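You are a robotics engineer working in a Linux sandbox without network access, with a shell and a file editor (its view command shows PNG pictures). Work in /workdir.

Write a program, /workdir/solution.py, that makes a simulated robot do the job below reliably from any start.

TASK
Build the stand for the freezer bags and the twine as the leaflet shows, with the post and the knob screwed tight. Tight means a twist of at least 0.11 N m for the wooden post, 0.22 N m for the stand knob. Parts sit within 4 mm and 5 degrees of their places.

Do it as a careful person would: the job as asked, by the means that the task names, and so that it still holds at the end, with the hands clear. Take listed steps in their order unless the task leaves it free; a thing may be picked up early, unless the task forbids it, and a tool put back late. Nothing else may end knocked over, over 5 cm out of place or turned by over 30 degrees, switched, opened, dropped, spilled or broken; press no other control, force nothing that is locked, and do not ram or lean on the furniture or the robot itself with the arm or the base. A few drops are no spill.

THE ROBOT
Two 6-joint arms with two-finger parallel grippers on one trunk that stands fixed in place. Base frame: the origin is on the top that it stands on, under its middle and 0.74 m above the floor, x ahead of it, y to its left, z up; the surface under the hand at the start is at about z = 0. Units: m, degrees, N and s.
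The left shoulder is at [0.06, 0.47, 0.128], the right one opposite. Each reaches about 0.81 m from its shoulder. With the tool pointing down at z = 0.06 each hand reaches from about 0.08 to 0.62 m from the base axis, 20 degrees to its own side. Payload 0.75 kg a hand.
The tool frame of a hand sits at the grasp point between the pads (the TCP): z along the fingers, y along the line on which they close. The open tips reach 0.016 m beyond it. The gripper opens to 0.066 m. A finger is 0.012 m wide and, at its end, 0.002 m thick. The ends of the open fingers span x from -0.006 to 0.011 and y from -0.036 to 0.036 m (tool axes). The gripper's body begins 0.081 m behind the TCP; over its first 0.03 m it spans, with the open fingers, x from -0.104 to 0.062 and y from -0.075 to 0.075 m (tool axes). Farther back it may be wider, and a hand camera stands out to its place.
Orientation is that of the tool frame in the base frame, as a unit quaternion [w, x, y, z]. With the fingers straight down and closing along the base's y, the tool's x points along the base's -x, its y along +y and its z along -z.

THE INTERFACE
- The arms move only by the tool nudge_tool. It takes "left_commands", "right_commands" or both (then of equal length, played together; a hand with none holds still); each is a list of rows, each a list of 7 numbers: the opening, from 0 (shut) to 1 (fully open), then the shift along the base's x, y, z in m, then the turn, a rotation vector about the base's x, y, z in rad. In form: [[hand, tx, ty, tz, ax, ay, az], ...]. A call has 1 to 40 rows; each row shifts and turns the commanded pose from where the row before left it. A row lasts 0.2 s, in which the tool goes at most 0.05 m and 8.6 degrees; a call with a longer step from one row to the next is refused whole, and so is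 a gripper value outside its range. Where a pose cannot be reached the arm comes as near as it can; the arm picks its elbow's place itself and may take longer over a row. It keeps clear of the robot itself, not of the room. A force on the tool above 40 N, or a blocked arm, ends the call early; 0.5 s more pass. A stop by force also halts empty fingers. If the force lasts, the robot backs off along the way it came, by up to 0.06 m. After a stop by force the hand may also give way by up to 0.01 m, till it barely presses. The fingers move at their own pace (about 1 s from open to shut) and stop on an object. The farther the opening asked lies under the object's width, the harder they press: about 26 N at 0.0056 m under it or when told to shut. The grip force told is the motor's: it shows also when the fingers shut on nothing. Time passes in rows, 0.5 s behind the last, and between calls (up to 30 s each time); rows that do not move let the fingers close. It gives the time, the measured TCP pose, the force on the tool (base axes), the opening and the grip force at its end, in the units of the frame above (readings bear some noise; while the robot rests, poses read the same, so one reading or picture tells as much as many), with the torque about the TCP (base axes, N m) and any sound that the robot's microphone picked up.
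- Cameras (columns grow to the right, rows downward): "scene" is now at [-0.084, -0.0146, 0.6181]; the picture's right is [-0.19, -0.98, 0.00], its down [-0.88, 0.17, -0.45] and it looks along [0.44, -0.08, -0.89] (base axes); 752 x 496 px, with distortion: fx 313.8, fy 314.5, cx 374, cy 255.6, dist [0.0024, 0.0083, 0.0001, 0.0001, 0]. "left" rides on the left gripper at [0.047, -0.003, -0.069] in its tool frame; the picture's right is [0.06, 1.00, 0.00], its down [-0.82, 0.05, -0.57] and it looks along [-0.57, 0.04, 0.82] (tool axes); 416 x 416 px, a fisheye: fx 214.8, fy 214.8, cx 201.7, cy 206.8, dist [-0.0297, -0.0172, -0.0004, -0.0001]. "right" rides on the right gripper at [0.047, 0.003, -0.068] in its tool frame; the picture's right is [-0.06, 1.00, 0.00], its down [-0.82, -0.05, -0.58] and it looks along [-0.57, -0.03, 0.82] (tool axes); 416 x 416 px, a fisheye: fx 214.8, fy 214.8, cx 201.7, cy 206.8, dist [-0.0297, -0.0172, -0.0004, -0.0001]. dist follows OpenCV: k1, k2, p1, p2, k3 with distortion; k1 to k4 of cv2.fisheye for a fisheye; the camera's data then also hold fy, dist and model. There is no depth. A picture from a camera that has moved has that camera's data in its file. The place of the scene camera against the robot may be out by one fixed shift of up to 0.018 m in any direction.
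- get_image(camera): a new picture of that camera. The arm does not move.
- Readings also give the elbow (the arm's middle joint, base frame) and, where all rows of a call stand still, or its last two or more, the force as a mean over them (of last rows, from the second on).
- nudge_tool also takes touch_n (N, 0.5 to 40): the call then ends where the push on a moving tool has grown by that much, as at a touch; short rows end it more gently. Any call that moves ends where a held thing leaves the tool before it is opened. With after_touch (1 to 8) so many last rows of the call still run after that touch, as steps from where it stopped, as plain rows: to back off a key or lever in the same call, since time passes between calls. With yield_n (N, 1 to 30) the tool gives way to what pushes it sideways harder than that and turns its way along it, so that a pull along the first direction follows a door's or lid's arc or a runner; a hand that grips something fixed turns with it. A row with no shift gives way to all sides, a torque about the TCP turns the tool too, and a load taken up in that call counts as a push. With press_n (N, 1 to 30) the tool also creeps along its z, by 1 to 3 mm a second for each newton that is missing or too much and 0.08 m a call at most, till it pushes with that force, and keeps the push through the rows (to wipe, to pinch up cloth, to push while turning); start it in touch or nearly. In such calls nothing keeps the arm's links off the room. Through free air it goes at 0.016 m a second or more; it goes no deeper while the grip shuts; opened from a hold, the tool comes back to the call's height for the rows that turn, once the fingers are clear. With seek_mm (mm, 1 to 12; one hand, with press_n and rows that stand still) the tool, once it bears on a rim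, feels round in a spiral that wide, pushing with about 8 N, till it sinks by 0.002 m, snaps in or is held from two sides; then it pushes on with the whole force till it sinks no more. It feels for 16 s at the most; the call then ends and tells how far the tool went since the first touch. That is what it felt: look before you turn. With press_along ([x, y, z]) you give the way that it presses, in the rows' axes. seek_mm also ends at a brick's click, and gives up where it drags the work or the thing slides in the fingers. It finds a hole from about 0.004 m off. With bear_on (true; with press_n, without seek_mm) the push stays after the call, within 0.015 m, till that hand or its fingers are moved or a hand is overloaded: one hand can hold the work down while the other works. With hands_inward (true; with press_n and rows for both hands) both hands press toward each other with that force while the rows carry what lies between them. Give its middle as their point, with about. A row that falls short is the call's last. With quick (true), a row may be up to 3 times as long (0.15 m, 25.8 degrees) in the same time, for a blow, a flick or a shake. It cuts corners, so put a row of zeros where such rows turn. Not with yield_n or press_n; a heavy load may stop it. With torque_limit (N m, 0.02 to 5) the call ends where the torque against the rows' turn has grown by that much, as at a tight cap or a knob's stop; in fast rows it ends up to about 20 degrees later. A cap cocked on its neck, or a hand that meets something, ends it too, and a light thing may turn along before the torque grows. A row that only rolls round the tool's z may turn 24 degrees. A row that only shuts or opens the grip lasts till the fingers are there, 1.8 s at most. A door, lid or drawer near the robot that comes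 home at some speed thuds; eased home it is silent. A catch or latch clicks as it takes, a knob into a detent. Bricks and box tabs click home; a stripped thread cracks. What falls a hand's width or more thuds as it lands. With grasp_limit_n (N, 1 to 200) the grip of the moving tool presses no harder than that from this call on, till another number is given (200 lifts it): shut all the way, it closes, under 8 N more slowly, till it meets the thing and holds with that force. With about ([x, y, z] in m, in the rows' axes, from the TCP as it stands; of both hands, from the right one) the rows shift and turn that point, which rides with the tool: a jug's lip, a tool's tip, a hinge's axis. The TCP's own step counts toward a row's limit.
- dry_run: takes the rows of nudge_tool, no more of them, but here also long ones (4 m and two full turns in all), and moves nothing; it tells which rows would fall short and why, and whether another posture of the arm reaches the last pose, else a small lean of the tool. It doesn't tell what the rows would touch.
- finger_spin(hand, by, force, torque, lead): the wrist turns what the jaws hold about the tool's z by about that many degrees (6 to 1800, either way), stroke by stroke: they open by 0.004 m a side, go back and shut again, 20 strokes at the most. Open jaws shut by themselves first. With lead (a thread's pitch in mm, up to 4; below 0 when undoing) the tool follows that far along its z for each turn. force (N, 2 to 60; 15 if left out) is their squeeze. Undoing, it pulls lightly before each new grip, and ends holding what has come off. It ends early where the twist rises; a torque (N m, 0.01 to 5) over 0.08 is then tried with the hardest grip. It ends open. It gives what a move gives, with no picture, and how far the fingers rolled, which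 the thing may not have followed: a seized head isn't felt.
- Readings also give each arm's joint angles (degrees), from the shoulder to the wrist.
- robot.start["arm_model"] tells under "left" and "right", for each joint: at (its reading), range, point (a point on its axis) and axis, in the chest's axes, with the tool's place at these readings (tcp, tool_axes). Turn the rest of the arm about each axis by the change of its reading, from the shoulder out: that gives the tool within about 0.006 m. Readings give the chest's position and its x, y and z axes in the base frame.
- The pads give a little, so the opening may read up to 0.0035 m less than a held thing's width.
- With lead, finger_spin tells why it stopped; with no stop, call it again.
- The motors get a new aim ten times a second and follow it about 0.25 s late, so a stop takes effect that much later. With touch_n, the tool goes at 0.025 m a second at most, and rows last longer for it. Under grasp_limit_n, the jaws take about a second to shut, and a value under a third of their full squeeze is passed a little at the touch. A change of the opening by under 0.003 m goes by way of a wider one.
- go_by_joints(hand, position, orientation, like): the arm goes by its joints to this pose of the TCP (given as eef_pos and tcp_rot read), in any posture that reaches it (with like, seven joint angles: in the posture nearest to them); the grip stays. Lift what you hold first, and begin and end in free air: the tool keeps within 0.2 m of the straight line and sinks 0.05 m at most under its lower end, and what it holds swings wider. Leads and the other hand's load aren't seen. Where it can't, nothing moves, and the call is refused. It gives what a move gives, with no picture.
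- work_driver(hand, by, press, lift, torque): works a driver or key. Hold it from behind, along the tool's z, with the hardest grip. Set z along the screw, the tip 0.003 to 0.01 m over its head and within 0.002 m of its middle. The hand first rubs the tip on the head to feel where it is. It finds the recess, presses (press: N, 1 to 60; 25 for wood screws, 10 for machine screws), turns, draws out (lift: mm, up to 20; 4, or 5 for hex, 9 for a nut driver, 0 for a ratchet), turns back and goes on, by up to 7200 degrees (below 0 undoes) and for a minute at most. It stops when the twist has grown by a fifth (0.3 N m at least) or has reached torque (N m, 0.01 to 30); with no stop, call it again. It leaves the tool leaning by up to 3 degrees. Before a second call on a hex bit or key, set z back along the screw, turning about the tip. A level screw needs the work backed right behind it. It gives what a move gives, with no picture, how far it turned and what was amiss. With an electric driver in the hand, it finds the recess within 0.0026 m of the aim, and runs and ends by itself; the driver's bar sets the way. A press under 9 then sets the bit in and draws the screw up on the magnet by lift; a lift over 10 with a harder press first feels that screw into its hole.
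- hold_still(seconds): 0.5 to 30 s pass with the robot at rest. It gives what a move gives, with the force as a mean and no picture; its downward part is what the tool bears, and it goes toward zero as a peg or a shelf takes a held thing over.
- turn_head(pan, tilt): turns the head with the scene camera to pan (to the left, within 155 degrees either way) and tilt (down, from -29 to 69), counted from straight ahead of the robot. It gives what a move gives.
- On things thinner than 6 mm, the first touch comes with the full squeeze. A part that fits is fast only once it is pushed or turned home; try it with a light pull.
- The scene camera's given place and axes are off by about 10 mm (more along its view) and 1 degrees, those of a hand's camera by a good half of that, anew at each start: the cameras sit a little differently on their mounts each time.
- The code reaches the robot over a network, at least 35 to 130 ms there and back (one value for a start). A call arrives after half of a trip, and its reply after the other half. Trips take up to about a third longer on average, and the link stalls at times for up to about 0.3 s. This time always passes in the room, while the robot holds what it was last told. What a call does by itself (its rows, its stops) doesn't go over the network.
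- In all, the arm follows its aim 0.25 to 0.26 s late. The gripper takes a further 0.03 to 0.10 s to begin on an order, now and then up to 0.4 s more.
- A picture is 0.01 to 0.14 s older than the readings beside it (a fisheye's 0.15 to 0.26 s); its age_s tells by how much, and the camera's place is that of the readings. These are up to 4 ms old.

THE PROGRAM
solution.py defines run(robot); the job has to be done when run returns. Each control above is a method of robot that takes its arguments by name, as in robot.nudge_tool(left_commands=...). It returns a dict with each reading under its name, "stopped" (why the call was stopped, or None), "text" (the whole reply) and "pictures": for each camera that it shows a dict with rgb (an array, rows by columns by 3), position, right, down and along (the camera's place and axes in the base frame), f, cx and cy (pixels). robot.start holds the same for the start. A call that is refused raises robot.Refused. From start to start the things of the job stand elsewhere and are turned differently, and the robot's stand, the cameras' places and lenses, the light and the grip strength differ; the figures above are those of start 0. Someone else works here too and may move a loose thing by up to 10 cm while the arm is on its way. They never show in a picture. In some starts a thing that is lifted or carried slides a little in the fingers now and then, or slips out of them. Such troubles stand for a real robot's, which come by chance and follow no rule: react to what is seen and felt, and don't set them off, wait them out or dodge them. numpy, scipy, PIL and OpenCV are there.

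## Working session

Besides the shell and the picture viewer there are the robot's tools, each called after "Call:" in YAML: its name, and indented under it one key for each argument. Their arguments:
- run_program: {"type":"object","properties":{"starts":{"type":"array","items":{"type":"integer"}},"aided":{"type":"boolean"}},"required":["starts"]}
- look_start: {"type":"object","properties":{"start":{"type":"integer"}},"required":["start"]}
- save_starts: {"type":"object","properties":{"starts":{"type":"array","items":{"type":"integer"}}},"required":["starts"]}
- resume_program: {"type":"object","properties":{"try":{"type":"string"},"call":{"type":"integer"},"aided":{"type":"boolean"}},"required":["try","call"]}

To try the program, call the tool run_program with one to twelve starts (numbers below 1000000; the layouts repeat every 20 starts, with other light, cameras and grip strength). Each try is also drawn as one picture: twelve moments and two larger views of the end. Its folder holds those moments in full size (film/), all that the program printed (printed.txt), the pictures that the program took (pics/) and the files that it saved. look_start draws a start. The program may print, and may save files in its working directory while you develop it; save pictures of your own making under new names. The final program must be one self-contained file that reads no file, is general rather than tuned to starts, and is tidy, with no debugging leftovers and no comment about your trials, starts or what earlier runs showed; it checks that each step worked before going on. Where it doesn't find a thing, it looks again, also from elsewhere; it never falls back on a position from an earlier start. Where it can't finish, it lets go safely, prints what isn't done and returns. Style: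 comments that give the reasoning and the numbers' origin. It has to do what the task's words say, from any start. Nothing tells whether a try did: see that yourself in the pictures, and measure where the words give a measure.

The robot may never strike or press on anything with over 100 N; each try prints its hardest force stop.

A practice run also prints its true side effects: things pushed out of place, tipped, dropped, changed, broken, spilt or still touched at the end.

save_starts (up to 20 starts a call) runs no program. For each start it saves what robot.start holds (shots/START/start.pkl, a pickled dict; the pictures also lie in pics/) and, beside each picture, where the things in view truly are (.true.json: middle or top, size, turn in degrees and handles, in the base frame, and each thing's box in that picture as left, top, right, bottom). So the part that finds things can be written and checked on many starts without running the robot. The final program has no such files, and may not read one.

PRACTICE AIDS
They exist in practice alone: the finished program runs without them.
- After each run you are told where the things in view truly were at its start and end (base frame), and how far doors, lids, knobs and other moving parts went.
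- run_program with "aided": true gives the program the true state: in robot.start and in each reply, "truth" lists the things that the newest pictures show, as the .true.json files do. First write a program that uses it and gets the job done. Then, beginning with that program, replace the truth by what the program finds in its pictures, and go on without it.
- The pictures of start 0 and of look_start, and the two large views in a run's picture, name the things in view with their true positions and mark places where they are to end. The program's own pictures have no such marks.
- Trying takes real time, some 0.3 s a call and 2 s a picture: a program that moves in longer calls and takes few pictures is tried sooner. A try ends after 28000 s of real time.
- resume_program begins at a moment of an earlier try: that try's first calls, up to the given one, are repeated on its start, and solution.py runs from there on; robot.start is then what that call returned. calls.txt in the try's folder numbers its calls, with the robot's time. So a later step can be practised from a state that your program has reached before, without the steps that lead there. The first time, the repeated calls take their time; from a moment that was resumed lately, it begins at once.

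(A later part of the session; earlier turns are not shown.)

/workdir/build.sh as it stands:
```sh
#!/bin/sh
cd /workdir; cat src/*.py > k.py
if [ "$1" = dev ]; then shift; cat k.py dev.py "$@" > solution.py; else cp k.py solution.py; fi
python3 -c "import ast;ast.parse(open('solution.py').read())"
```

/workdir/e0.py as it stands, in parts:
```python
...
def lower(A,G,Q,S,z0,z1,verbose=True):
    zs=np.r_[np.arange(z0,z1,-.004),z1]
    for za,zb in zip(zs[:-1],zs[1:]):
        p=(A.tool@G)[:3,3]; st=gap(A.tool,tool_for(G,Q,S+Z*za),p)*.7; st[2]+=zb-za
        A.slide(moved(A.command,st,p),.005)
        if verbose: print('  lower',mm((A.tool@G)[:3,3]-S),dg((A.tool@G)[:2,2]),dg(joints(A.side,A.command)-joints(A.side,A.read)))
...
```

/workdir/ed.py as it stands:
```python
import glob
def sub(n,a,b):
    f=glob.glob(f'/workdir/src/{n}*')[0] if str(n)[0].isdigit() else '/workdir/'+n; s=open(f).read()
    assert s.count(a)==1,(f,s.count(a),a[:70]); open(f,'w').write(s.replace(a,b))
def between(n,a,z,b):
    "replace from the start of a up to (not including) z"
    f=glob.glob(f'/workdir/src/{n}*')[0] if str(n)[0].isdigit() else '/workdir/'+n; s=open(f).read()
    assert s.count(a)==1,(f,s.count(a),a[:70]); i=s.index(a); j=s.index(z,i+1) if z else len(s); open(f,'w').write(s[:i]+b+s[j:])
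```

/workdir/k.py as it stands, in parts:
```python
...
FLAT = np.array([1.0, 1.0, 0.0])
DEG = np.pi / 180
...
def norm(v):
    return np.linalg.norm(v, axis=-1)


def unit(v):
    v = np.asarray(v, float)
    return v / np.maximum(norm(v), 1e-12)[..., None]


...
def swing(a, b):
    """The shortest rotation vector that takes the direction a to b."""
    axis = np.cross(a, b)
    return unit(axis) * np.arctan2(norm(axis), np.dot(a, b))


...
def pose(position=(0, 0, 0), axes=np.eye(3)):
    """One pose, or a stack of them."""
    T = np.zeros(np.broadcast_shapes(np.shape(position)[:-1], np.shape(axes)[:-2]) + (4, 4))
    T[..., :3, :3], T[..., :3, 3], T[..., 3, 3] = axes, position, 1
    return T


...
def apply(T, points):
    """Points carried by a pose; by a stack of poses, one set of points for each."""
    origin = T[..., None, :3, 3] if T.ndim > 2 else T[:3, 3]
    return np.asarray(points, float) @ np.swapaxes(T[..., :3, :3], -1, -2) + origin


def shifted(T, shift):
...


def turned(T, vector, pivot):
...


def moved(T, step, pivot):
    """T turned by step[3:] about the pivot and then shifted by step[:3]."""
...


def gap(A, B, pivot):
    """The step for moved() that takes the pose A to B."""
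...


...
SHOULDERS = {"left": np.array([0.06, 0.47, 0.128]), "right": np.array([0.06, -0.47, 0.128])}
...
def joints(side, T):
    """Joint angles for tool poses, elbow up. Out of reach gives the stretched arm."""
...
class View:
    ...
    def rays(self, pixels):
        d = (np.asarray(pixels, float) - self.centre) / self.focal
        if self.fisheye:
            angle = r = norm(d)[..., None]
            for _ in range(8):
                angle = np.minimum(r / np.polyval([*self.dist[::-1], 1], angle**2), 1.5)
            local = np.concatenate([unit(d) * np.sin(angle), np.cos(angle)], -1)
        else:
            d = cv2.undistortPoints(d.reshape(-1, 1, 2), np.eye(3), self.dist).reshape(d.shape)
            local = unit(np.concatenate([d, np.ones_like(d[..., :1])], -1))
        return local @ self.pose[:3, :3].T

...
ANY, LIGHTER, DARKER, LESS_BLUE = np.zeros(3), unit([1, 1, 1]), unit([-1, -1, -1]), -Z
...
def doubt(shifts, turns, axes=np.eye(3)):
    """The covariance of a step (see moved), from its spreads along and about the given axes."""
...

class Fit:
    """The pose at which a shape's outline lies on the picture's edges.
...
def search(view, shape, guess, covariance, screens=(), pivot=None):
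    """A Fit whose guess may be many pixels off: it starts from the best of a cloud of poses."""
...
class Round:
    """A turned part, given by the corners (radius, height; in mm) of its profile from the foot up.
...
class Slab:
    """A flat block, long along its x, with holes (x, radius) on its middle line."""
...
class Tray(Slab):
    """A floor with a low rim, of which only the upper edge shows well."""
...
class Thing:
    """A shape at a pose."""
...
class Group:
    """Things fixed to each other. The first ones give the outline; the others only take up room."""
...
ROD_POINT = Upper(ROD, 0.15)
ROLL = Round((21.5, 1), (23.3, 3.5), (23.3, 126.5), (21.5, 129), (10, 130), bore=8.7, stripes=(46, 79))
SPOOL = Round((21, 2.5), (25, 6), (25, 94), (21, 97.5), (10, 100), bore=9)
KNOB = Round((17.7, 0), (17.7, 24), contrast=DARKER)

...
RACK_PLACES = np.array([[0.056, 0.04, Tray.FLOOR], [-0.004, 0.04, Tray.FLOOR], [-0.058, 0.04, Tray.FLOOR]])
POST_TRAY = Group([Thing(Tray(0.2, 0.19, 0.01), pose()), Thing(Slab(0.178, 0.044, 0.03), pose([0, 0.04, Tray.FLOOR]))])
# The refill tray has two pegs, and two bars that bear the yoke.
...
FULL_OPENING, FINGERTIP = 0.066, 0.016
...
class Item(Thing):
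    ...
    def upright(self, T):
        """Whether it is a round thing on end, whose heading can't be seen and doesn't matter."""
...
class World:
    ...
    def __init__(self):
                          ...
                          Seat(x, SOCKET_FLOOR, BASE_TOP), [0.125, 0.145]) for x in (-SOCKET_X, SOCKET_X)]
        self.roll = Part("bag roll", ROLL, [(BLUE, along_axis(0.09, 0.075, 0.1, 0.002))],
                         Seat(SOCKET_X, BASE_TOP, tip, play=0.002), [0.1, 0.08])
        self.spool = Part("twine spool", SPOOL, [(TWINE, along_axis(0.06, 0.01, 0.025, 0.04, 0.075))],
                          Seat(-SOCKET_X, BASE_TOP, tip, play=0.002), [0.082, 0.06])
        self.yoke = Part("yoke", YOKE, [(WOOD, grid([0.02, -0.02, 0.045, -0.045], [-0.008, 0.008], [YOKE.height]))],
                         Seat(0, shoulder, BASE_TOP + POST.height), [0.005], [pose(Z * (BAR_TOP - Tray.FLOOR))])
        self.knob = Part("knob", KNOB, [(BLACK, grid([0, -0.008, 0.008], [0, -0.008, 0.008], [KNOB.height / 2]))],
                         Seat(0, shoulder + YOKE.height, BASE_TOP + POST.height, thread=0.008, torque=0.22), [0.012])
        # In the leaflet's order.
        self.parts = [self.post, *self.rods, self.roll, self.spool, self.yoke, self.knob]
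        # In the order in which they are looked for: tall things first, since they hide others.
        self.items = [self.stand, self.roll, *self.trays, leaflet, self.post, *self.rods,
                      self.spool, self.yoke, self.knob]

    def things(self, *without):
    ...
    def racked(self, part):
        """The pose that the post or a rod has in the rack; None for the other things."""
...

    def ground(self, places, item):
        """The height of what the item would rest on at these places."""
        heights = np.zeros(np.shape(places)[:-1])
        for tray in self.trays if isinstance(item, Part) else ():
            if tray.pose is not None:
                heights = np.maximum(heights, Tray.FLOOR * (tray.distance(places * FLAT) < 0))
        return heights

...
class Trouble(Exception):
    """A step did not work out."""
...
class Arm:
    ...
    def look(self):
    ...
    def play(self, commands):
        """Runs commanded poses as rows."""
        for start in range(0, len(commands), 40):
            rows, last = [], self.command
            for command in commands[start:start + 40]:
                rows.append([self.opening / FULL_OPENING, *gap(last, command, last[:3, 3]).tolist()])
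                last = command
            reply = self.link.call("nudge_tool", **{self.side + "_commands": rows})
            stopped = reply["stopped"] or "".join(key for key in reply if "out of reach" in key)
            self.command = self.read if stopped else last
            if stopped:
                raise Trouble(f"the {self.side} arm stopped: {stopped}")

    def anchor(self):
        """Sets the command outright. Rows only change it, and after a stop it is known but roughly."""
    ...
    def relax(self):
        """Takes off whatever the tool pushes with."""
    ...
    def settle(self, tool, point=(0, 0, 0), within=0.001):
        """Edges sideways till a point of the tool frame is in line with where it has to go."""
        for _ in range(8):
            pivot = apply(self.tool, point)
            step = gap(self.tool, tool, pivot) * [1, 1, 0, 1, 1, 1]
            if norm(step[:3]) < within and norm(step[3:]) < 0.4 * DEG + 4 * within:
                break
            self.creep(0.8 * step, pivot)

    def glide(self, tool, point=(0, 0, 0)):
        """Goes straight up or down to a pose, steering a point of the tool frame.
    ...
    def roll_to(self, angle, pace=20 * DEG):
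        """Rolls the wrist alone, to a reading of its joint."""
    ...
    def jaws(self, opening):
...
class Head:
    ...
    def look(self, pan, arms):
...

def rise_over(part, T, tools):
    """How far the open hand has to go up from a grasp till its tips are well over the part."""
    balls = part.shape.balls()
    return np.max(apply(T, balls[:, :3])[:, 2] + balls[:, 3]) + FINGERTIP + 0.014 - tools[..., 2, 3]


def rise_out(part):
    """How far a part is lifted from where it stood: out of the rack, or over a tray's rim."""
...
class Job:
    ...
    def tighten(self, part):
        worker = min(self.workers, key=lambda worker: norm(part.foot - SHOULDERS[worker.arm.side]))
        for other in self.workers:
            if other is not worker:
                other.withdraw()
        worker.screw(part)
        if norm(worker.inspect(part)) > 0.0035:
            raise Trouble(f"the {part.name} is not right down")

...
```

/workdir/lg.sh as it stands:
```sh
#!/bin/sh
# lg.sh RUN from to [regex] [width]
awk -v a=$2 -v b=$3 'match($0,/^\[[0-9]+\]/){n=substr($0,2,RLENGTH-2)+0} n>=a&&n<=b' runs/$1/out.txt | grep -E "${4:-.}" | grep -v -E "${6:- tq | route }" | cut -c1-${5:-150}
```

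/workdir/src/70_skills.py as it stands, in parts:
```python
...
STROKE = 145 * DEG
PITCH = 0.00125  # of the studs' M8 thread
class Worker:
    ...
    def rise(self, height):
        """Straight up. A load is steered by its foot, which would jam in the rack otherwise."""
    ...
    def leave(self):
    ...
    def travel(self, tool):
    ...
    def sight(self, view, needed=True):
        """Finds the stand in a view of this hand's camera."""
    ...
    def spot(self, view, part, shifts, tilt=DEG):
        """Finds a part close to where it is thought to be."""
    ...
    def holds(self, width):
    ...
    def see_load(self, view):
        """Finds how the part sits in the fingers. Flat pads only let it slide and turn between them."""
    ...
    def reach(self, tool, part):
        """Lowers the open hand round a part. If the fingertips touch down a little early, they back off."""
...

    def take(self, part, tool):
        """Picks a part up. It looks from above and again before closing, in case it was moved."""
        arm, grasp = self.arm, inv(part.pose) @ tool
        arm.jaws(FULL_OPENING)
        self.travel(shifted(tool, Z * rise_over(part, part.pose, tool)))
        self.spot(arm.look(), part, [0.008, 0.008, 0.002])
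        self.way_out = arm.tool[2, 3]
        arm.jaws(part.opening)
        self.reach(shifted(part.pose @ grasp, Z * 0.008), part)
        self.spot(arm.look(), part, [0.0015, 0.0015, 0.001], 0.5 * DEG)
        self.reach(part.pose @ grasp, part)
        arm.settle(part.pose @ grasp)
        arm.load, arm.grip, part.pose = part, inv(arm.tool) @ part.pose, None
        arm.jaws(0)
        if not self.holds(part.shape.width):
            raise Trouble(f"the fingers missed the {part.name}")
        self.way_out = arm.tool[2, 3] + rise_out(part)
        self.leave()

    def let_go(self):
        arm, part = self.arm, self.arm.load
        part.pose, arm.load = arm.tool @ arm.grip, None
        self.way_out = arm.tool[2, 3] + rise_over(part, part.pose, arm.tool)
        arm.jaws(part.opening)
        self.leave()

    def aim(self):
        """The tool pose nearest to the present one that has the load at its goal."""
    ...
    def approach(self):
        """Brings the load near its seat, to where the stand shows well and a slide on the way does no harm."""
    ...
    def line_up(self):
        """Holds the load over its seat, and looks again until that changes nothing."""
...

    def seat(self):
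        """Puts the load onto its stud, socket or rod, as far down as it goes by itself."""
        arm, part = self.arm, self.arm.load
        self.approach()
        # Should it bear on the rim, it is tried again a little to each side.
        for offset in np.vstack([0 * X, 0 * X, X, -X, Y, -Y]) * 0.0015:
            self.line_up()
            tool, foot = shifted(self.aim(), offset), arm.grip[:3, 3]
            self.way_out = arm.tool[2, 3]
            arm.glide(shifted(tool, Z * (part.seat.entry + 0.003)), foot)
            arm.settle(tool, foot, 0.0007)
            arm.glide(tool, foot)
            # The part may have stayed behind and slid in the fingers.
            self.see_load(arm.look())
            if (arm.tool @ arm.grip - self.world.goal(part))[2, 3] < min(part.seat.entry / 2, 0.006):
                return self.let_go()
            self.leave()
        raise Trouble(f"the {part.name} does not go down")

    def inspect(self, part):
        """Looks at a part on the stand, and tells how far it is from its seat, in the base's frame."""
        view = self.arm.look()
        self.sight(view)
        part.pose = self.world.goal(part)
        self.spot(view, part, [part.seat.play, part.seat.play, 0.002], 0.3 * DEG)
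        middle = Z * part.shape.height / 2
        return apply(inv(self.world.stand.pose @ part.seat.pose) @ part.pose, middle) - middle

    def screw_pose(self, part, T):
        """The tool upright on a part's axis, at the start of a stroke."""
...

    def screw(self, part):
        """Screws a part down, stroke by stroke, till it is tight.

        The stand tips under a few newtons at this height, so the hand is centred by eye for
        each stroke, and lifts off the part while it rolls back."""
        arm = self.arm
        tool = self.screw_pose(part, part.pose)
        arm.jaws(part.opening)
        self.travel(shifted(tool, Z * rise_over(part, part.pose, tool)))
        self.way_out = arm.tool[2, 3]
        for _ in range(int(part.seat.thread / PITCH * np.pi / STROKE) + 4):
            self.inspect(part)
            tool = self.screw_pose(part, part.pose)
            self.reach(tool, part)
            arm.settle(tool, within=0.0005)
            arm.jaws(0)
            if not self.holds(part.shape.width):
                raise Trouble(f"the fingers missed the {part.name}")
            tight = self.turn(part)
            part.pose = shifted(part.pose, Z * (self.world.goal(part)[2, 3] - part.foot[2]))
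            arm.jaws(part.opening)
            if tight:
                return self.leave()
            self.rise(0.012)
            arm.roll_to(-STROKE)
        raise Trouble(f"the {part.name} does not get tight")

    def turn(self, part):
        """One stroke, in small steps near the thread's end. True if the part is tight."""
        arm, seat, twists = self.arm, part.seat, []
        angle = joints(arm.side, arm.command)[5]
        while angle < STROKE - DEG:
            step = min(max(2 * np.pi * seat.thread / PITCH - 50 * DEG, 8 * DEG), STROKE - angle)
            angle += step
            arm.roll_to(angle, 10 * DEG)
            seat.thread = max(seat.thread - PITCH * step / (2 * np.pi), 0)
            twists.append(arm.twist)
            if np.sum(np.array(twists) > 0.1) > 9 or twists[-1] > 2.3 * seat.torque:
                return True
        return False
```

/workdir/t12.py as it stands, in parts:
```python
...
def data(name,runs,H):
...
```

View /workdir/v/a.png

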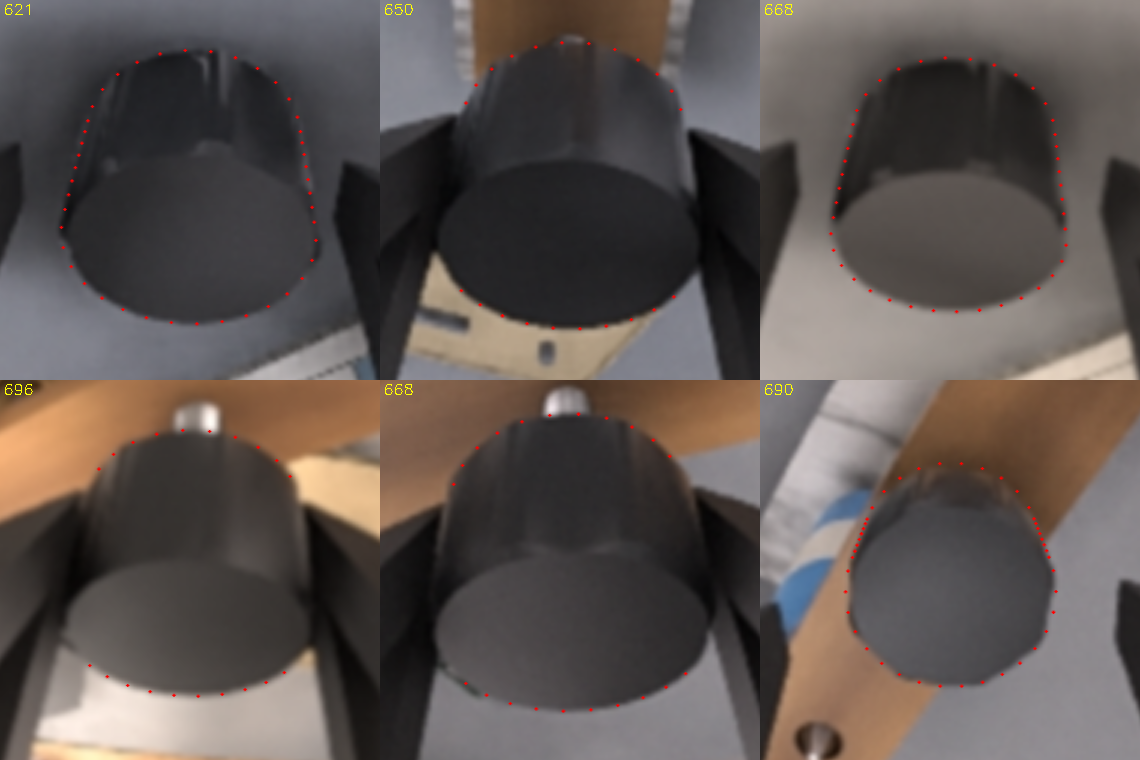

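```bash
cd /workdir && cat > t19.py <<'EOF'
# z bias and spread of a free fit, for candidate models
from t12 import *
import glob
runs=[r[5:] for r in sorted(glob.glob('runs/0*_*')) if int(r[5:8])>=27]
def test(name,H,models,runs=runs,every=1):
    D=data(name,runs,H)[::every]; print(name,len(D))
    for label,shape in models.items():
        o=[]
        for v,T in D:
            f=Fit(v,shape,T,doubt([.003,.003,.003],[.5*DEG,.5*DEG,0]),apply(T,Z*H/2),(),5)
            toward=unit((v.eye-T[:3,3])*FLAT)
            o.append([f.support,f.step[2]*1e3,f.step[:3]@toward*1e3])
        o=np.array(o); print(f'{label:28s} sup {o[:,0].mean():.3f} min {o[:,0].min():.2f}  z {np.median(o[:,1]):.1f} sd {o[:,1].std():.1f}  toward {np.median(o[:,2]):.1f}')
if __name__=='__main__':
  test('KNOB',.024,{'old':KNOB,**{f'{a},{b},{s}':Round((a,0),(b,24),stripes=s,contrast=DARKER) for a,b in((17,17),(17.3,17),(17.3,17.3),(17.6,17)) for s in((),(24,))}})
  test('SPOOL',.1,{'old':SPOOL,'a':Round((21,1.5),(25,5),(25,95),(21,98.5),(10,100),bore=9),'b':Round((22,2),(25,5),(25,95),(22,98),(10,100),bore=9),'c':Round((22,1),(25,4),(25,96),(22,99),(10,100),bore=9),'d':Round((22,2),(25.3,5),(25.3,95),(22,98),(10,100),bore=9)})
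  test('ROLL',.13,{'old':ROLL,'a':Round((22,.5),(23.3,2.5),(23.3,127.5),(22,129.5),(10,130),bore=9,stripes=(46,79)),'b':Round((22,.5),(23.6,2.5),(23.6,127.5),(22,129.5),(10,130),bore=9,stripes=(46,79)),'c':Round((22,.5),(23.3,2.5),(23.3,127.5),(22,129.5),(10,130),bore=9,stripes=(48,82)),'d':Round((22,.5),(23,2.5),(23,127.5),(22,129.5),(10,130),bore=9,stripes=(48,82))})
EOF
python3 t19.py
```

```text
KNOB 39
old                          sup 0.701 min 0.29  z -1.5 sd 1.2  toward -0.1
17,17,()                     sup 0.700 min 0.18  z 0.2 sd 1.4  toward 1.0
17,17,(24,)                  sup 0.651 min 0.14  z 0.2 sd 1.5  toward 1.1
17.3,17,()                   sup 0.698 min 0.19  z 0.2 sd 1.4  toward 0.9
17.3,17,(24,)                sup 0.644 min 0.15  z -0.0 sd 1.2  toward 1.2
17.3,17.3,()                 sup 0.720 min 0.18  z -0.5 sd 1.3  toward 0.6
17.3,17.3,(24,)              sup 0.646 min 0.14  z -0.5 sd 1.4  toward 0.8
17.6,17,()                   sup 0.693 min 0.22  z -0.1 sd 1.3  toward 0.7
17.6,17,(24,)                sup 0.636 min 0.34  z 0.3 sd 1.2  toward 0.8
SPOOL 21
old                          sup 0.671 min 0.42  z 0.7 sd 1.1  toward -0.0
a                            sup 0.672 min 0.43  z 0.8 sd 0.9  toward 0.3
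b                            sup 0.679 min 0.43  z 0.7 sd 0.8  toward 0.6
c                            sup 0.610 min 0.44  z -0.1 sd 0.8  toward -0.2
d                            sup 0.698 min 0.44  z 0.1 sd 0.8  toward 0.1
ROLL 21
old                          sup 0.778 min 0.52  z 0.4 sd 1.6  toward -0.0
a                            sup 0.697 min 0.49  z 0.2 sd 0.9  toward -0.3
b                            sup 0.728 min 0.48  z -0.1 sd 0.9  toward -0.5
c                            sup 0.680 min 0.51  z 0.4 sd 1.0  toward -0.1
d                            sup 0.673 min 0.46  z 0.3 sd 1.3  toward 0.1
```

```bash
cd /workdir && cat > p.py <<'EOF'
from ed import *
sub(30,"KNOB = Round((17.7, 0), (17.7, 24), contrast=DARKER)","KNOB = Round((17.4, 0), (17.1, 24), contrast=DARKER)")
sub(30,"SPOOL = Round((21, 2.5), (25, 6), (25, 94), (21, 97.5), (10, 100), bore=9)","SPOOL = Round((22, 2), (25.3, 5), (25.3, 95), (22, 98), (10, 100), bore=9)")
sub(30,"ROLL = Round((21.5, 1), (23.3, 3.5), (23.3, 126.5), (21.5, 129), (10, 130), bore=8.7, stripes=(46, 79))","ROLL = Round((21.8, 1), (23.5, 3), (23.5, 127), (21.8, 129), (10, 130), bore=8.8, stripes=(46, 79))")
sub(30,"POST_TRAY = Group([Thing(Tray(0.2, 0.19, 0.01), pose()), Thing(Slab(0.178, 0.044, 0.03), pose([0, 0.04, Tray.FLOOR]))])",
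"""RACK = Slab(0.178, 0.051, 0.03, list(zip(RACK_PLACES[:, 0], (0.0127, 0.0057, 0.0057))))
POST_TRAY = Group([Thing(Tray(0.198, 0.188, 0.01), pose()), Thing(RACK, pose([0, 0.04, Tray.FLOOR]))])""")
sub(50,"""            self.command = self.read if stopped else last
            if stopped:
""","""            self.command = last
            if stopped:
                self.anchor()
""")
sub(50,"""        for _ in range(8):
            pivot = apply(self.tool, point)
            step = gap(self.tool, tool, pivot) * [1, 1, 0, 1, 1, 1]
            if norm(step[:3]) < within""","""        tool = shifted(tool, Z * (apply(self.tool, point) - apply(tool, point)))
        for _ in range(8):
            pivot = apply(self.tool, point)
            step = gap(self.tool, tool, pivot)
            if norm(step[:2]) < within""")
sub(50,"Edges sideways till a point of the tool frame is in line with where it has to go.","Edges sideways till a point of the tool frame is right over or under where it has to go.")

between(70,"    def take(self, part, tool):","    def let_go(self):",'''    def locate(self, part):
        """Finds a part from above. For one in the rack, the rack's sharp edges are the surer guide."""
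        view, tray = self.arm.look(), self.world.post_tray
        if not self.world.in_rack(part):
            return self.spot(view, part, [0.008, 0.008, 0.002])
        fit = search(view, tray.shape, tray.pose, doubt([0.008, 0.008, 0.002], np.array([0.5, 0.5, 2]) * DEG),
                     self.world.things(tray))
        if fit.support < 0.5:
            raise Trouble("the rack is not where it was")
        tray.pose = fit.pose
        part.pose = self.world.racked(part)
        self.spot(view, part, [0.0015, 0.0015, 0.001], 1.2 * DEG)

    def take(self, part, tool):
        """Picks a part up. It looks from above and again before closing, in case it was moved."""
        arm, grasp = self.arm, inv(part.pose) @ tool
        arm.jaws(FULL_OPENING)
        self.travel(shifted(tool, Z * rise_over(part, part.pose, tool)))
        self.locate(part)
        self.way_out = arm.tool[2, 3]
        arm.jaws(part.opening)
        self.reach(shifted(part.pose @ grasp, Z * 0.008), part)
        self.spot(arm.look(), part, [0.0015, 0.0015, 0.001], 0.5 * DEG)
        self.reach(part.pose @ grasp, part)
        arm.settle(part.pose @ grasp)
        arm.load, arm.grip, part.pose = part, squeezed(part, inv(arm.tool) @ part.pose), None
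        arm.jaws(0)
        if not self.holds(part.shape.width):
            raise Trouble(f"the fingers missed the {part.name}")
        self.way_out = arm.tool[2, 3] + rise_out(part)
        self.leave()

''')
sub(70,"""        tray.pose = fit.pose
        part.pose = self.world.racked(part)
""","""        tray.pose = fit.pose
        part.pose = shifted(part.pose, self.world.racked(part)[:3, 3] - part.foot)
""")
sub(40,"    def ground(self, places, item):",'''    def in_rack(self, part):
        place = self.racked(part)
        return place is not None and norm(part.foot - place[:3, 3]) < 0.02 and part.upright(part.pose)

    def ground(self, places, item):''')
sub(60,"def rise_over(part, T, tools):",'''def squeezed(part, grip):
    """A part's pose in the tool frame once the pads have pushed it into their middle and square to them."""
    across = unit(Y - grip[1, 2] * grip[:3, 2]) if isinstance(part.shape, Round) else grip[:3, 1] * np.sign(grip[1, 1])
    grip = turned(grip, swing(across, Y), 0 * Z)
    return shifted(grip, -Y * grip[1, 3])


def rise_over(part, T, tools):''')
between(70,"    def seat(self):","    def inspect(self, part):",'''    def lower(self, height, offset):
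        """Takes the load down to a height over its goal, and looks at how it sits and where it is."""
        arm = self.arm
        tool, foot = shifted(self.aim(), offset + Z * height), arm.grip[:3, 3]
        arm.settle(tool, foot, 0.0006)
        arm.glide(tool, foot)
        view = arm.look()
        self.see_load(view)
        self.sight(view, needed=False)
        return (arm.tool @ arm.grip - self.world.goal(arm.load))[2, 3]

    def seat(self):
        """Puts the load onto its stud, socket or rod, as far down as it goes by itself."""
        arm, part = self.arm, self.arm.load
        entry = part.seat.entry
        self.approach()
        # Should it bear on the rim, it is tried again a little to each side.
        for count, offset in enumerate(np.vstack([0 * X, 0 * X, X, -X, Y, -Y]) * 0.0015):
            self.line_up()
            self.way_out = arm.tool[2, 3]
            arm.glide(shifted(self.aim(), offset + Z * (entry + 0.003)), arm.grip[:3, 3])
            # A rod leaves a roll 4 mm of play, so after the long way down that is centred anew.
            if entry < 0.05 or self.lower(0.007, offset) < 0.02:
                # A threaded part is taken down till it bears; let go of sooner, it would tip.
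                left = self.lower(-0.003 * bool(part.seat.thread), offset * (entry < 0.05))
                if left < min(entry / 2, 0.006) + 0.0002 * count:
                    return self.let_go()
            self.leave()
        raise Trouble(f"the {part.name} does not go down")

''')
between(70,"    def screw(self, part):",None,'''    def screw(self, part):
        """Screws a part down, stroke by stroke, till it is tight.

        The stand tips under a few newtons at this height, so the hand is centred by eye for
        each stroke, and lifts off the part while it rolls back."""
        arm, goal, twists = self.arm, self.world.goal(part), []
        tool = self.screw_pose(part, goal)
        arm.jaws(part.opening)
        self.travel(shifted(tool, Z * rise_over(part, goal, tool)))
        self.way_out = arm.tool[2, 3]
        for _ in range(int(part.seat.thread / PITCH * np.pi / STROKE) + 4):
            self.inspect(part)
            tool = self.screw_pose(part, part.pose)
            self.reach(tool, part)
            arm.settle(tool, within=0.0005)
            arm.relax()
            arm.jaws(0)
            if not self.holds(part.shape.width):
                raise Trouble(f"the fingers missed the {part.name}")
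            tight = self.turn(part.seat, twists)
            arm.jaws(part.opening)
            if tight:
                return self.leave()
            self.rise(0.012)
            arm.roll_to(-STROKE)
        raise Trouble(f"the {part.name} does not get tight")

    def turn(self, seat, twists):
        """One stroke; True if the part is tight. twists gathers the readings since it has come home.

        The wrist's friction adds about a quarter and 0.03 N m to a reading, and noise as much
        again, so the aim is well over the torque asked for. Pads that slip short of that aim
        have done enough if they have passed the torque itself."""
        arm = self.arm
        angle = joints(arm.side, arm.command)[5]
        while angle < STROKE - DEG:
            # The twist rises by 0.08 N m a degree at the end, so the last turn goes in steps.
            free = 2 * np.pi * (seat.thread / PITCH - 0.8)
            step = min(4 * DEG if arm.twist > 0.1 else max(free, 12 * DEG), STROKE - angle)
            angle += step
            arm.roll_to(angle, 12 * DEG)
            seat.thread = max(seat.thread - PITCH * step / (2 * np.pi), 0)
            if arm.twist > 0.1:
                twists.append(arm.twist)
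                if max(twists) > (1.5 * seat.torque + 0.08 if len(twists) < 15 else 1.25 * seat.torque + 0.03):
                    return True
        return False
''')
sub(40,"thread=0.008, torque=0.22","thread=0.0077, torque=0.22")
sub(80,"norm(part.foot - SHOULDERS[worker.arm.side]))","norm(self.world.stand.foot - SHOULDERS[worker.arm.side]))")
EOF
python3 p.py && echo "" >> src/70_skills.py && tail -5 src/70_skills.py && ./build.sh dev && echo ok
```

```text
                twists.append(arm.twist)
                if max(twists) > (1.5 * seat.torque + 0.08 if len(twists) < 15 else 1.25 * seat.torque + 0.03):
                    return True
        return False

ok
```

Call:
run_program:
  starts: [7,2,4,5,6,8,9,10]
  aided: true

```text
start 7: the program ran to its end; ended at 985 s after 883 calls; force stops 0; side effects: none; picture: runs/028_start7/film.png
truly, at the start (base frame, m): marble base middle [0.277, 0.049, 0.02], turned -174.0 degrees; pointed rod middle [0.295, 0.313, 0.093], turned -90.0 degrees; pointed rod middle [0.295, 0.259, 0.093], turned -90.0 degrees; freezer bag roll middle [0.234, -0.074, 0.065], turned 22.0 degrees; twine spool middle [0.392, -0.375, 0.05], turned 43.0 degrees; wooden yoke middle [0.198, -0.273, 0.021], turned -91.0 degrees; wooden post middle [0.295, 0.199, 0.085], turned 90.0 degrees; stand knob middle [0.389, 0.364, 0.012], turned -20.0 degrees; post tray middle [0.255, 0.255, 0.017], turned -90.0 degrees; bag stand leaflet middle [0.531, -0.101, 0.133], turned -89.0 degrees; refill tray middle [0.248, -0.273, 0.01], turned -91.0 degrees
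truly, at the end (base frame, m): marble base middle [0.277, 0.05, 0.02], turned -174.0 degrees; pointed rod middle [0.34, 0.057, 0.095], turned -99.0 degrees; pointed rod middle [0.213, 0.043, 0.095], turned -68.0 degrees; freezer bag roll middle [0.341, 0.058, 0.091], turned 69.0 degrees; twine spool middle [0.215, 0.044, 0.076], turned -18.0 degrees; wooden yoke middle [0.276, 0.049, 0.171], turned 6.0 degrees; wooden post middle [0.277, 0.05, 0.107], turned 96.0 degrees; stand knob middle [0.277, 0.05, 0.188], turned -129.0 degrees; post tray middle [0.255, 0.255, 0.017], turned -90.0 degrees; refill tray middle [0.248, -0.273, 0.01], turned -91.0 degrees; blue dish cloth middle [0.19, -0.748, 0.019], its own corners [[0.285, -0.809, 0.004], [0.238, -0.716, 0.002], [0.153, -0.657, 0.001], [0.149, -0.858, 0.002]], 26% lying open
[883] The stand is built.

start 2: the program ran to its end; ended at 1082 s after 947 calls; force stops 0; side effects: none; picture: runs/028_start2/film.png
truly, at the start (base frame, m): marble base middle [0.189, -0.057, 0.02], turned 39.0 degrees; pointed rod middle [0.461, 0.344, 0.093], turned -99.0 degrees; pointed rod middle [0.453, 0.29, 0.093], turned -99.0 degrees; freezer bag roll middle [0.509, -0.337, 0.065], turned -100.0 degrees; twine spool middle [0.457, -0.165, 0.05], turned -24.0 degrees; wooden yoke middle [0.305, -0.295, 0.021], turned -90.0 degrees; wooden post middle [0.443, 0.231, 0.085], turned 81.0 degrees; stand knob middle [0.477, 0.087, 0.012], turned -170.0 degrees; refill tray middle [0.355, -0.295, 0.01], turned -90.0 degrees; post tray middle [0.413, 0.293, 0.017], turned -99.0 degrees; bag stand leaflet middle [0.644, 0.006, 0.133], turned -88.0 degrees
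truly, at the end (base frame, m): marble base middle [0.189, -0.057, 0.02], turned 39.0 degrees; pointed rod middle [0.24, -0.019, 0.095], turned -149.0 degrees; pointed rod middle [0.138, -0.096, 0.095], turned -151.0 degrees; freezer bag roll middle [0.238, -0.017, 0.091], turned -61.0 degrees; twine spool middle [0.14, -0.096, 0.076], turned 16.0 degrees; wooden yoke middle [0.188, -0.059, 0.171], turned -146.0 degrees; wooden post middle [0.189, -0.057, 0.107], turned -15.0 degrees; stand knob middle [0.189, -0.057, 0.188], turned 80.0 degrees; refill tray middle [0.355, -0.295, 0.01], turned -90.0 degrees; post tray middle [0.413, 0.293, 0.017], turned -99.0 degrees; blue dish cloth middle [0.29, -0.748, 0.019], its own corners [[0.385, -0.808, 0.004], [0.338, -0.716, 0.002], [0.253, -0.657, 0.001], [0.249, -0.858, 0.002]], 26% lying open
[947] The stand is built.

start 4: the program ran to its end; ended at 484 s after 385 calls; force stops 0; side effects: bs rod1 is still touched; picture: runs/028_start4/film.png
truly, at the start (base frame, m): marble base middle [0.297, -0.087, 0.02], turned -92.0 degrees; pointed rod middle [0.335, 0.308, 0.093], turned -80.0 degrees; pointed rod middle [0.345, 0.255, 0.093], turned -80.0 degrees; freezer bag roll middle [0.178, 0.046, 0.065], turned -14.0 degrees; twine spool middle [0.404, -0.219, 0.05], turned -145.0 degrees; wooden yoke middle [0.256, -0.387, 0.021], turned -95.0 degrees; wooden post middle [0.355, 0.196, 0.085], turned 100.0 degrees; stand knob middle [0.44, -0.097, 0.012], turned -145.0 degrees; post tray middle [0.306, 0.244, 0.017], turned -80.0 degrees; bag stand leaflet middle [0.591, -0.034, 0.133], turned -92.0 degrees; refill tray middle [0.306, -0.391, 0.01], turned -95.0 degrees
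truly, at the end (base frame, m): marble base middle [0.295, -0.087, 0.02], turned -93.0 degrees; pointed rod middle [0.335, 0.308, 0.093], turned -80.0 degrees; pointed rod middle [0.29, -0.144, 0.124], turned 151.0 degrees; freezer bag roll middle [0.178, 0.046, 0.065], turned -14.0 degrees; twine spool middle [0.404, -0.219, 0.05], turned -145.0 degrees; wooden yoke middle [0.256, -0.387, 0.021], turned -95.0 degrees; wooden post middle [0.295, -0.087, 0.107], turned -20.0 degrees; stand knob middle [0.44, -0.097, 0.012], turned -145.0 degrees; refill tray middle [0.306, -0.391, 0.01], turned -95.0 degrees; bag stand leaflet middle [0.591, -0.034, 0.133], turned -92.0 degrees; post tray middle [0.306, 0.244, 0.017], turned -80.0 degrees
[345] Trying again, since the base is not where it was
[364] Trying again, since the base is not where it was
[385] Given up, since the base is not where it was

start 5: the program ran to its end; ended at 806 s after 662 calls; force stops 0; side effects: bs twine is still touched; picture: runs/028_start5/film.png
truly, at the start (base frame, m): marble base middle [0.341, -0.044, 0.02], turned -143.0 degrees; pointed rod middle [0.376, 0.25, 0.093], turned -98.0 degrees; pointed rod middle [0.369, 0.197, 0.093], turned -98.0 degrees; freezer bag roll middle [0.184, -0.376, 0.065], turned 141.0 degrees; twine spool middle [0.379, -0.205, 0.05], turned 31.0 degrees; wooden yoke middle [0.285, -0.398, 0.021], turned -81.0 degrees; wooden post middle [0.361, 0.137, 0.085], turned 82.0 degrees; stand knob middle [0.294, 0.136, 0.016], turned 127.0 degrees; post tray middle [0.329, 0.198, 0.017], turned -98.0 degrees; bag stand leaflet middle [0.585, -0.095, 0.133], turned -87.0 degrees; refill tray middle [0.334, -0.39, 0.01], turned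 -81.0 degrees
truly, at the end (base frame, m): marble base middle [0.335, -0.051, 0.02], turned -142.0 degrees; pointed rod middle [0.385, -0.012, 0.095], turned -103.0 degrees; pointed rod middle [0.285, -0.091, 0.095], turned -166.0 degrees; freezer bag roll middle [0.284, -0.092, 0.091], turned 45.0 degrees; twine spool middle [0.383, -0.009, 0.116], turned 22.0 degrees; wooden yoke middle [0.285, -0.398, 0.021], turned -81.0 degrees; wooden post middle [0.335, -0.051, 0.107], turned 0.0 degrees; stand knob middle [0.294, 0.136, 0.016], turned 127.0 degrees; bag stand leaflet middle [0.585, -0.095, 0.133], turned -87.0 degrees; post tray middle [0.329, 0.198, 0.017], turned -98.0 degrees; refill tray middle [0.334, -0.39, 0.01], turned -81.0 degrees
[574] Trying again, since the twine spool can't be seated as it is held
[631] Trying again, since the base is not where it was
[662] Given up, since no clear way for the left arm

start 6: the program ran to its end; ended at 611 s after 546 calls; force stops 0; side effects: bs bags is still touched; picture: runs/028_start6/film.png
truly, at the start (base frame, m): marble base middle [0.169, 0.029, 0.02], turned 75.0 degrees; pointed rod middle [0.236, 0.328, 0.093], turned -95.0 degrees; pointed rod middle [0.231, 0.274, 0.093], turned -95.0 degrees; freezer bag roll middle [-0.073, -0.171, 0.065], turned -53.0 degrees; twine spool middle [0.237, -0.26, 0.054], turned -8.0 degrees; wooden yoke middle [0.138, -0.236, 0.021], turned -93.0 degrees; wooden post middle [0.225, 0.215, 0.085], turned 85.0 degrees; stand knob middle [0.369, 0.447, 0.012], turned 179.0 degrees; bag stand leaflet middle [0.422, -0.019, 0.133], turned -86.0 degrees; refill tray middle [0.188, -0.239, 0.01], turned -93.0 degrees; post tray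 middle [0.191, 0.274, 0.017], turned -95.0 degrees
truly, at the end (base frame, m): marble base middle [0.12, 0.013, 0.02], turned 76.0 degrees; pointed rod middle [0.105, -0.049, 0.095], turned -95.0 degrees; freezer bag roll middle [0.138, 0.076, 0.133], turned -50.0 degrees; twine spool middle [0.237, -0.26, 0.054], turned -8.0 degrees; wooden yoke middle [0.138, -0.236, 0.021], turned -93.0 degrees; wooden post middle [0.12, 0.013, 0.107], turned 72.0 degrees; stand knob middle [0.369, 0.447, 0.012], turned 179.0 degrees; post tray middle [0.191, 0.274, 0.017], turned -95.0 degrees; bag stand leaflet middle [0.422, -0.019, 0.133], turned -86.0 degrees; refill tray middle [0.188, -0.239, 0.01], turned -93.0 degrees; blue dish cloth middle [0.09, -0.698, 0.019], its own corners [[0.185, -0.759, 0.004], [0.138, -0.667, 0.002], [0.053, -0.607, 0.001], [0.048, -0.808, 0.002]], 26% lying open
[504] Trying again, since the bag roll does not sit right
[546] Trying again, since no clear way for the left arm
[546] Given up, since no clear way for the left arm

start 8: the program ran to its end; ended at 1039 s after 937 calls; force stops 0; side effects: none; picture: runs/028_start8/film.png
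truly, at the start (base frame, m): marble base middle [0.201, 0.042, 0.02], turned -59.0 degrees; pointed rod middle [0.345, 0.363, 0.093], turned -90.0 degrees; pointed rod middle [0.345, 0.309, 0.093], turned -90.0 degrees; freezer bag roll middle [0.356, -0.381, 0.065], turned -29.0 degrees; twine spool middle [0.419, -0.066, 0.05], turned -98.0 degrees; wooden yoke middle [0.273, -0.234, 0.021], turned -86.0 degrees; wooden post middle [0.345, 0.249, 0.085], turned 90.0 degrees; stand knob middle [0.442, 0.276, 0.012], turned -13.0 degrees; refill tray middle [0.323, -0.231, 0.01], turned -86.0 degrees; post tray middle [0.305, 0.305, 0.017], turned -90.0 degrees; bag stand leaflet middle [0.594, -0.007, 0.133], turned -91.0 degrees
truly, at the end (base frame, m): marble base middle [0.201, 0.043, 0.02], turned -59.0 degrees; pointed rod middle [0.169, 0.098, 0.095], turned -150.0 degrees; pointed rod middle [0.234, -0.012, 0.095], turned -150.0 degrees; freezer bag roll middle [0.233, -0.012, 0.091], turned 32.0 degrees; twine spool middle [0.17, 0.094, 0.076], turned -114.0 degrees; wooden yoke middle [0.202, 0.043, 0.171], turned 119.0 degrees; wooden post middle [0.201, 0.043, 0.107], turned 64.0 degrees; stand knob middle [0.201, 0.043, 0.188], turned -72.0 degrees; post tray middle [0.305, 0.305, 0.017], turned -90.0 degrees; refill tray middle [0.323, -0.231, 0.01], turned -86.0 degrees; blue dish cloth middle [0.24, -0.698, 0.019], its own corners [[0.335, -0.759, 0.004], [0.288, -0.666, 0.002], [0.203, -0.607, 0.001], [0.199, -0.808, 0.002]], 26% lying open
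[526] Trying again, since the twine spool is not where it was
[937] The stand is built.

start 9: the program ran to its end; ended at 1201 s after 987 calls; force stops 0; side effects: none; picture: runs/028_start9/film.png
truly, at the start (base frame, m): marble base middle [0.291, -0.062, 0.02], turned -93.0 degrees; pointed rod middle [0.398, 0.277, 0.093], turned -116.0 degrees; pointed rod middle [0.375, 0.229, 0.093], turned -116.0 degrees; freezer bag roll middle [0.437, -0.485, 0.065], turned 118.0 degrees; twine spool middle [0.392, -0.161, 0.05], turned 4.0 degrees; wooden yoke middle [0.271, -0.366, 0.021], turned -90.0 degrees; wooden post middle [0.348, 0.175, 0.085], turned 64.0 degrees; stand knob middle [0.196, -0.024, 0.012], turned -81.0 degrees; post tray middle [0.337, 0.243, 0.017], turned -116.0 degrees; bag stand leaflet middle [0.567, -0.133, 0.133], turned -94.0 degrees; refill tray middle [0.321, -0.366, 0.01], turned -90.0 degrees
truly, at the end (base frame, m): marble base middle [0.291, -0.062, 0.02], turned -93.0 degrees; pointed rod middle [0.294, 0.003, 0.095], turned -146.0 degrees; pointed rod middle [0.288, -0.125, 0.095], turned -168.0 degrees; freezer bag roll middle [0.288, -0.127, 0.091], turned 176.0 degrees; twine spool middle [0.297, 0.004, 0.076], turned 46.0 degrees; wooden yoke middle [0.291, -0.062, 0.171], turned -93.0 degrees; wooden post middle [0.291, -0.062, 0.107], turned -42.0 degrees; stand knob middle [0.291, -0.062, 0.188], turned 160.0 degrees; refill tray middle [0.321, -0.366, 0.01], turned -90.0 degrees; post tray middle [0.337, 0.243, 0.017], turned -116.0 degrees; bag stand leaflet middle [0.567, -0.133, 0.133], turned -94.0 degrees
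[333] Trying again, since the base is not where it was
[352] Trying again, since the base is not where it was
[987] The stand is built.

start 10: the program ran to its end; ended at 1073 s after 928 calls; force stops 0; side effects: none; picture: runs/028_start10/film.png
truly, at the start (base frame, m): marble base middle [0.164, 0.023, 0.02], turned 80.0 degrees; pointed rod middle [0.392, 0.382, 0.093], turned -85.0 degrees; pointed rod middle [0.397, 0.328, 0.093], turned -85.0 degrees; freezer bag roll middle [0.178, -0.16, 0.065], turned -168.0 degrees; twine spool middle [0.282, -0.438, 0.05], turned -81.0 degrees; wooden yoke middle [0.255, -0.245, 0.021], turned -90.0 degrees; wooden post middle [0.402, 0.268, 0.085], turned 95.0 degrees; stand knob middle [0.201, 0.293, 0.012], turned -87.0 degrees; bag stand leaflet middle [0.548, -0.029, 0.133], turned -99.0 degrees; refill tray middle [0.305, -0.245, 0.01], turned -90.0 degrees; post tray middle [0.357, 0.32, 0.017], turned -85.0 degrees
truly, at the end (base frame, m): marble base middle [0.163, 0.023, 0.02], turned 80.0 degrees; pointed rod middle [0.175, 0.086, 0.095], turned -140.0 degrees; pointed rod middle [0.151, -0.04, 0.095], turned -173.0 degrees; freezer bag roll middle [0.174, 0.084, 0.091], turned -163.0 degrees; twine spool middle [0.151, -0.038, 0.076], turned -120.0 degrees; wooden yoke middle [0.162, 0.024, 0.171], turned -101.0 degrees; wooden post middle [0.163, 0.023, 0.107], turned 50.0 degrees; stand knob middle [0.163, 0.023, 0.188], turned -126.0 degrees; post tray middle [0.357, 0.32, 0.017], turned -85.0 degrees; refill tray middle [0.305, -0.245, 0.01], turned -90.0 degrees; blue dish cloth middle [0.24, -0.698, 0.019], its own corners [[0.335, -0.759, 0.004], [0.288, -0.667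, 0.002], [0.203, -0.607, 0.001], [0.198, -0.808, 0.002]], 26% lying open
[839] Trying again, since the base is not where it was
[928] The stand is built.
```

```bash
cd /workdir; ./lg.sh 028_start4 305 385 "sight|load|foot|SLIDE|FAIL" 150; echo; ./lg.sh 028_start9 310 375 "sight|FAIL" 150; echo;  ./lg.sh 028_start10 815 850 "sight|FAIL|insp" 150; python3 show.py 028_start4 1 4 333 345 028_start9 333 028_start10 839
```

```text
[331]  load 0.73:11/0.67:10 w 0.0067 slid (-1.0 0.5 -1.1) <0.0 -0.0 -0.0> err(0.7 2.2 -2.1) tilt0 z0.064
[336]  load 0.75:10/0.87:14 w 0.0067 slid (-0.1 -0.5 -0.1) <-0.0 0.0 0.0> err(-5.3 -5.4 -1.8) tilt1 z0.069
[336]  sight left True 0.88:151 moved (-1.1 0.3) err(-3.3 0.5 0.0) tilt0 z0.0 trim (0.1 0.5 0.2) <0.1 -0.1 -0.1>
[345]  load 0.69:10/0.76:11 w 0.0067 slid (-0.1 0.3 -0.2) <0.0 -0.0 -0.0> err(-3.9 -5.2 -1.8) tilt1 z0.045
[345]  sight left False 0.47:37 moved (0.0 0.0) err(-3.3 0.5 0.0) tilt0 z0.0 trim (0.1 0.5 0.2) <0.1 -0.1 -0.1>
[351]  sight head True 0.91:166 moved (0.0 -0.0) err(-3.3 0.4 0.0) tilt0 z0.0 trim (-0.0 0.0 -0.1) <-0.0 0.0 -0.1>
[353]  load 0.80:12/0.93:13 w 0.0067 slid (0.0 0.4 -0.0) <0.0 -0.0 -0.0> err(-0.9 1.4 -6.8) tilt46 z0.185
[354]  SLIDE rod (2.0 5.3 2.9) tilt 45 1 w 0.0064 rows 3
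[356]  load 0.73:11/0.71:10 w 0.0064 slid (0.0 -0.3 0.1) <-0.0 0.0 0.0> err(-4.9 -5.0 -1.4) tilt1 z0.07
[356]  sight left True 0.89:154 moved (-0.4 0.1) err(-3.7 0.6 0.0) tilt0 z0.0 trim (0.4 0.2 0.3) <0.0 0.0 -0.0>
[364]  load 0.73:11/0.67:10 w 0.0064 slid (-0.5 0.2 -0.5) <0.0 -0.0 -0.0> err(-3.4 -4.6 -2.1) tilt1 z0.045
[364]  sight left False 0.51:40 moved (0.0 0.0) err(-3.7 0.6 0.0) tilt0 z0.0 trim (0.4 0.2 0.3) <0.0 0.0 -0.0>
[370]  sight head True 0.91:165 moved (-0.0 -0.0) err(-3.7 0.6 0.0) tilt0 z0.0 trim (0.0 -0.0 -0.1) <-0.0 0.0 -0.0>
[372]  load 0.73:11/0.73:11 w 0.0064 slid (-1.0 -0.5 -1.1) <-0.0 -0.0 0.0> err(1.2 1.4 -5.9) tilt45 z0.187
[373]  SLIDE rod (2.6 5.6 2.2) tilt 45 1 w 0.0064 rows 3
[375]  load 0.68:10/0.70:11 w 0.0064 slid (-0.3 0.4 -0.3) <0.0 -0.0 -0.0> err(-3.9 -4.9 0.5) tilt1 z0.068
[375]  sight left True 0.84:145 moved (-0.2 0.2) err(-3.9 0.8 0.0) tilt0 z0.0 trim (0.2 0.2 0.2) <-0.0 -0.0 -0.1>
[385]  load 0.61:9/0.61:9 w 0.0064 slid (0.1 -0.6 0.2) <-0.0 0.0 0.0> err(-5.0 -5.2 -0.1) tilt1 z0.035
[385]  sight left False 0.38:27 moved (0.0 0.0) err(-3.9 0.8 0.0) tilt0 z0.0 trim (0.2 0.2 0.2) <-0.0 -0.0 -0.1>

[328]  sight left True 0.93:170 moved (-0.2 0.1) err(-3.2 -1.7 0.0) tilt0 z0.0 trim (0.2 0.0 0.2) <0.0 0.1 0.0>
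[333]  sight left False 0.56:41 moved (0.0 0.0) err(-3.2 -1.7 0.0) tilt0 z0.0 trim (0.2 0.0 0.2) <0.0 0.1 0.0>
[338]  sight head True 0.93:168 moved (-0.1 0.0) err(-3.3 -1.7 0.0) tilt0 z0.0 trim (0.0 0.0 0.1) <-0.1 0.0 -0.0>
[343]  sight left True 0.94:141 moved (-0.0 -0.0) err(-3.3 -1.7 0.0) tilt0 z0.0 trim (0.2 -0.0 0.2) <0.0 0.1 0.1>
[352]  sight left False 0.48:35 moved (0.0 0.0) err(-3.3 -1.7 0.0) tilt0 z0.0 trim (0.2 -0.0 0.2) <0.0 0.1 0.1>
[357]  sight head True 0.94:170 moved (-0.1 0.0) err(-3.4 -1.7 0.0) tilt0 z0.0 trim (0.0 0.0 0.1) <-0.1 0.0 -0.0>
[363]  sight left True 0.83:158 moved (0.0 0.5) err(-3.4 -1.2 0.0) tilt0 z0.0 trim (-0.2 -0.2 0.2) <-0.1 0.3 -0.0>
[373]  sight left True 0.88:104 moved (0.1 0.1) err(-3.4 -1.1 0.0) tilt0 z0.0 trim (0.0 -0.1 0.1) <-0.0 0.2 -0.0>

[822]  sight left True 0.98:36 moved (-0.0 0.0) err(4.6 2.2 0.0) tilt0 z0.0 trim (0.0 -0.0 -0.0) <0.0 0.0 -0.1>
[822]  inspect knob (-0.5 0.3 3.6)
[839]  sight left False 1.00:34 moved (0.0 0.0) err(4.6 2.2 0.0) tilt0 z0.0 trim (0.0 -0.0 -0.0) <0.0 0.0 -0.1>
[839]   FAILED inspect 1.00:34/1.00:34
[848]  sight left True 0.99:66 moved (0.1 0.1) err(4.7 2.3 0.0) tilt0 z0.0 trim (0.1 0.1 -0.0) <-0.1 0.0 -0.1>
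[848]  inspect knob (-0.1 0.1 2.1)
```

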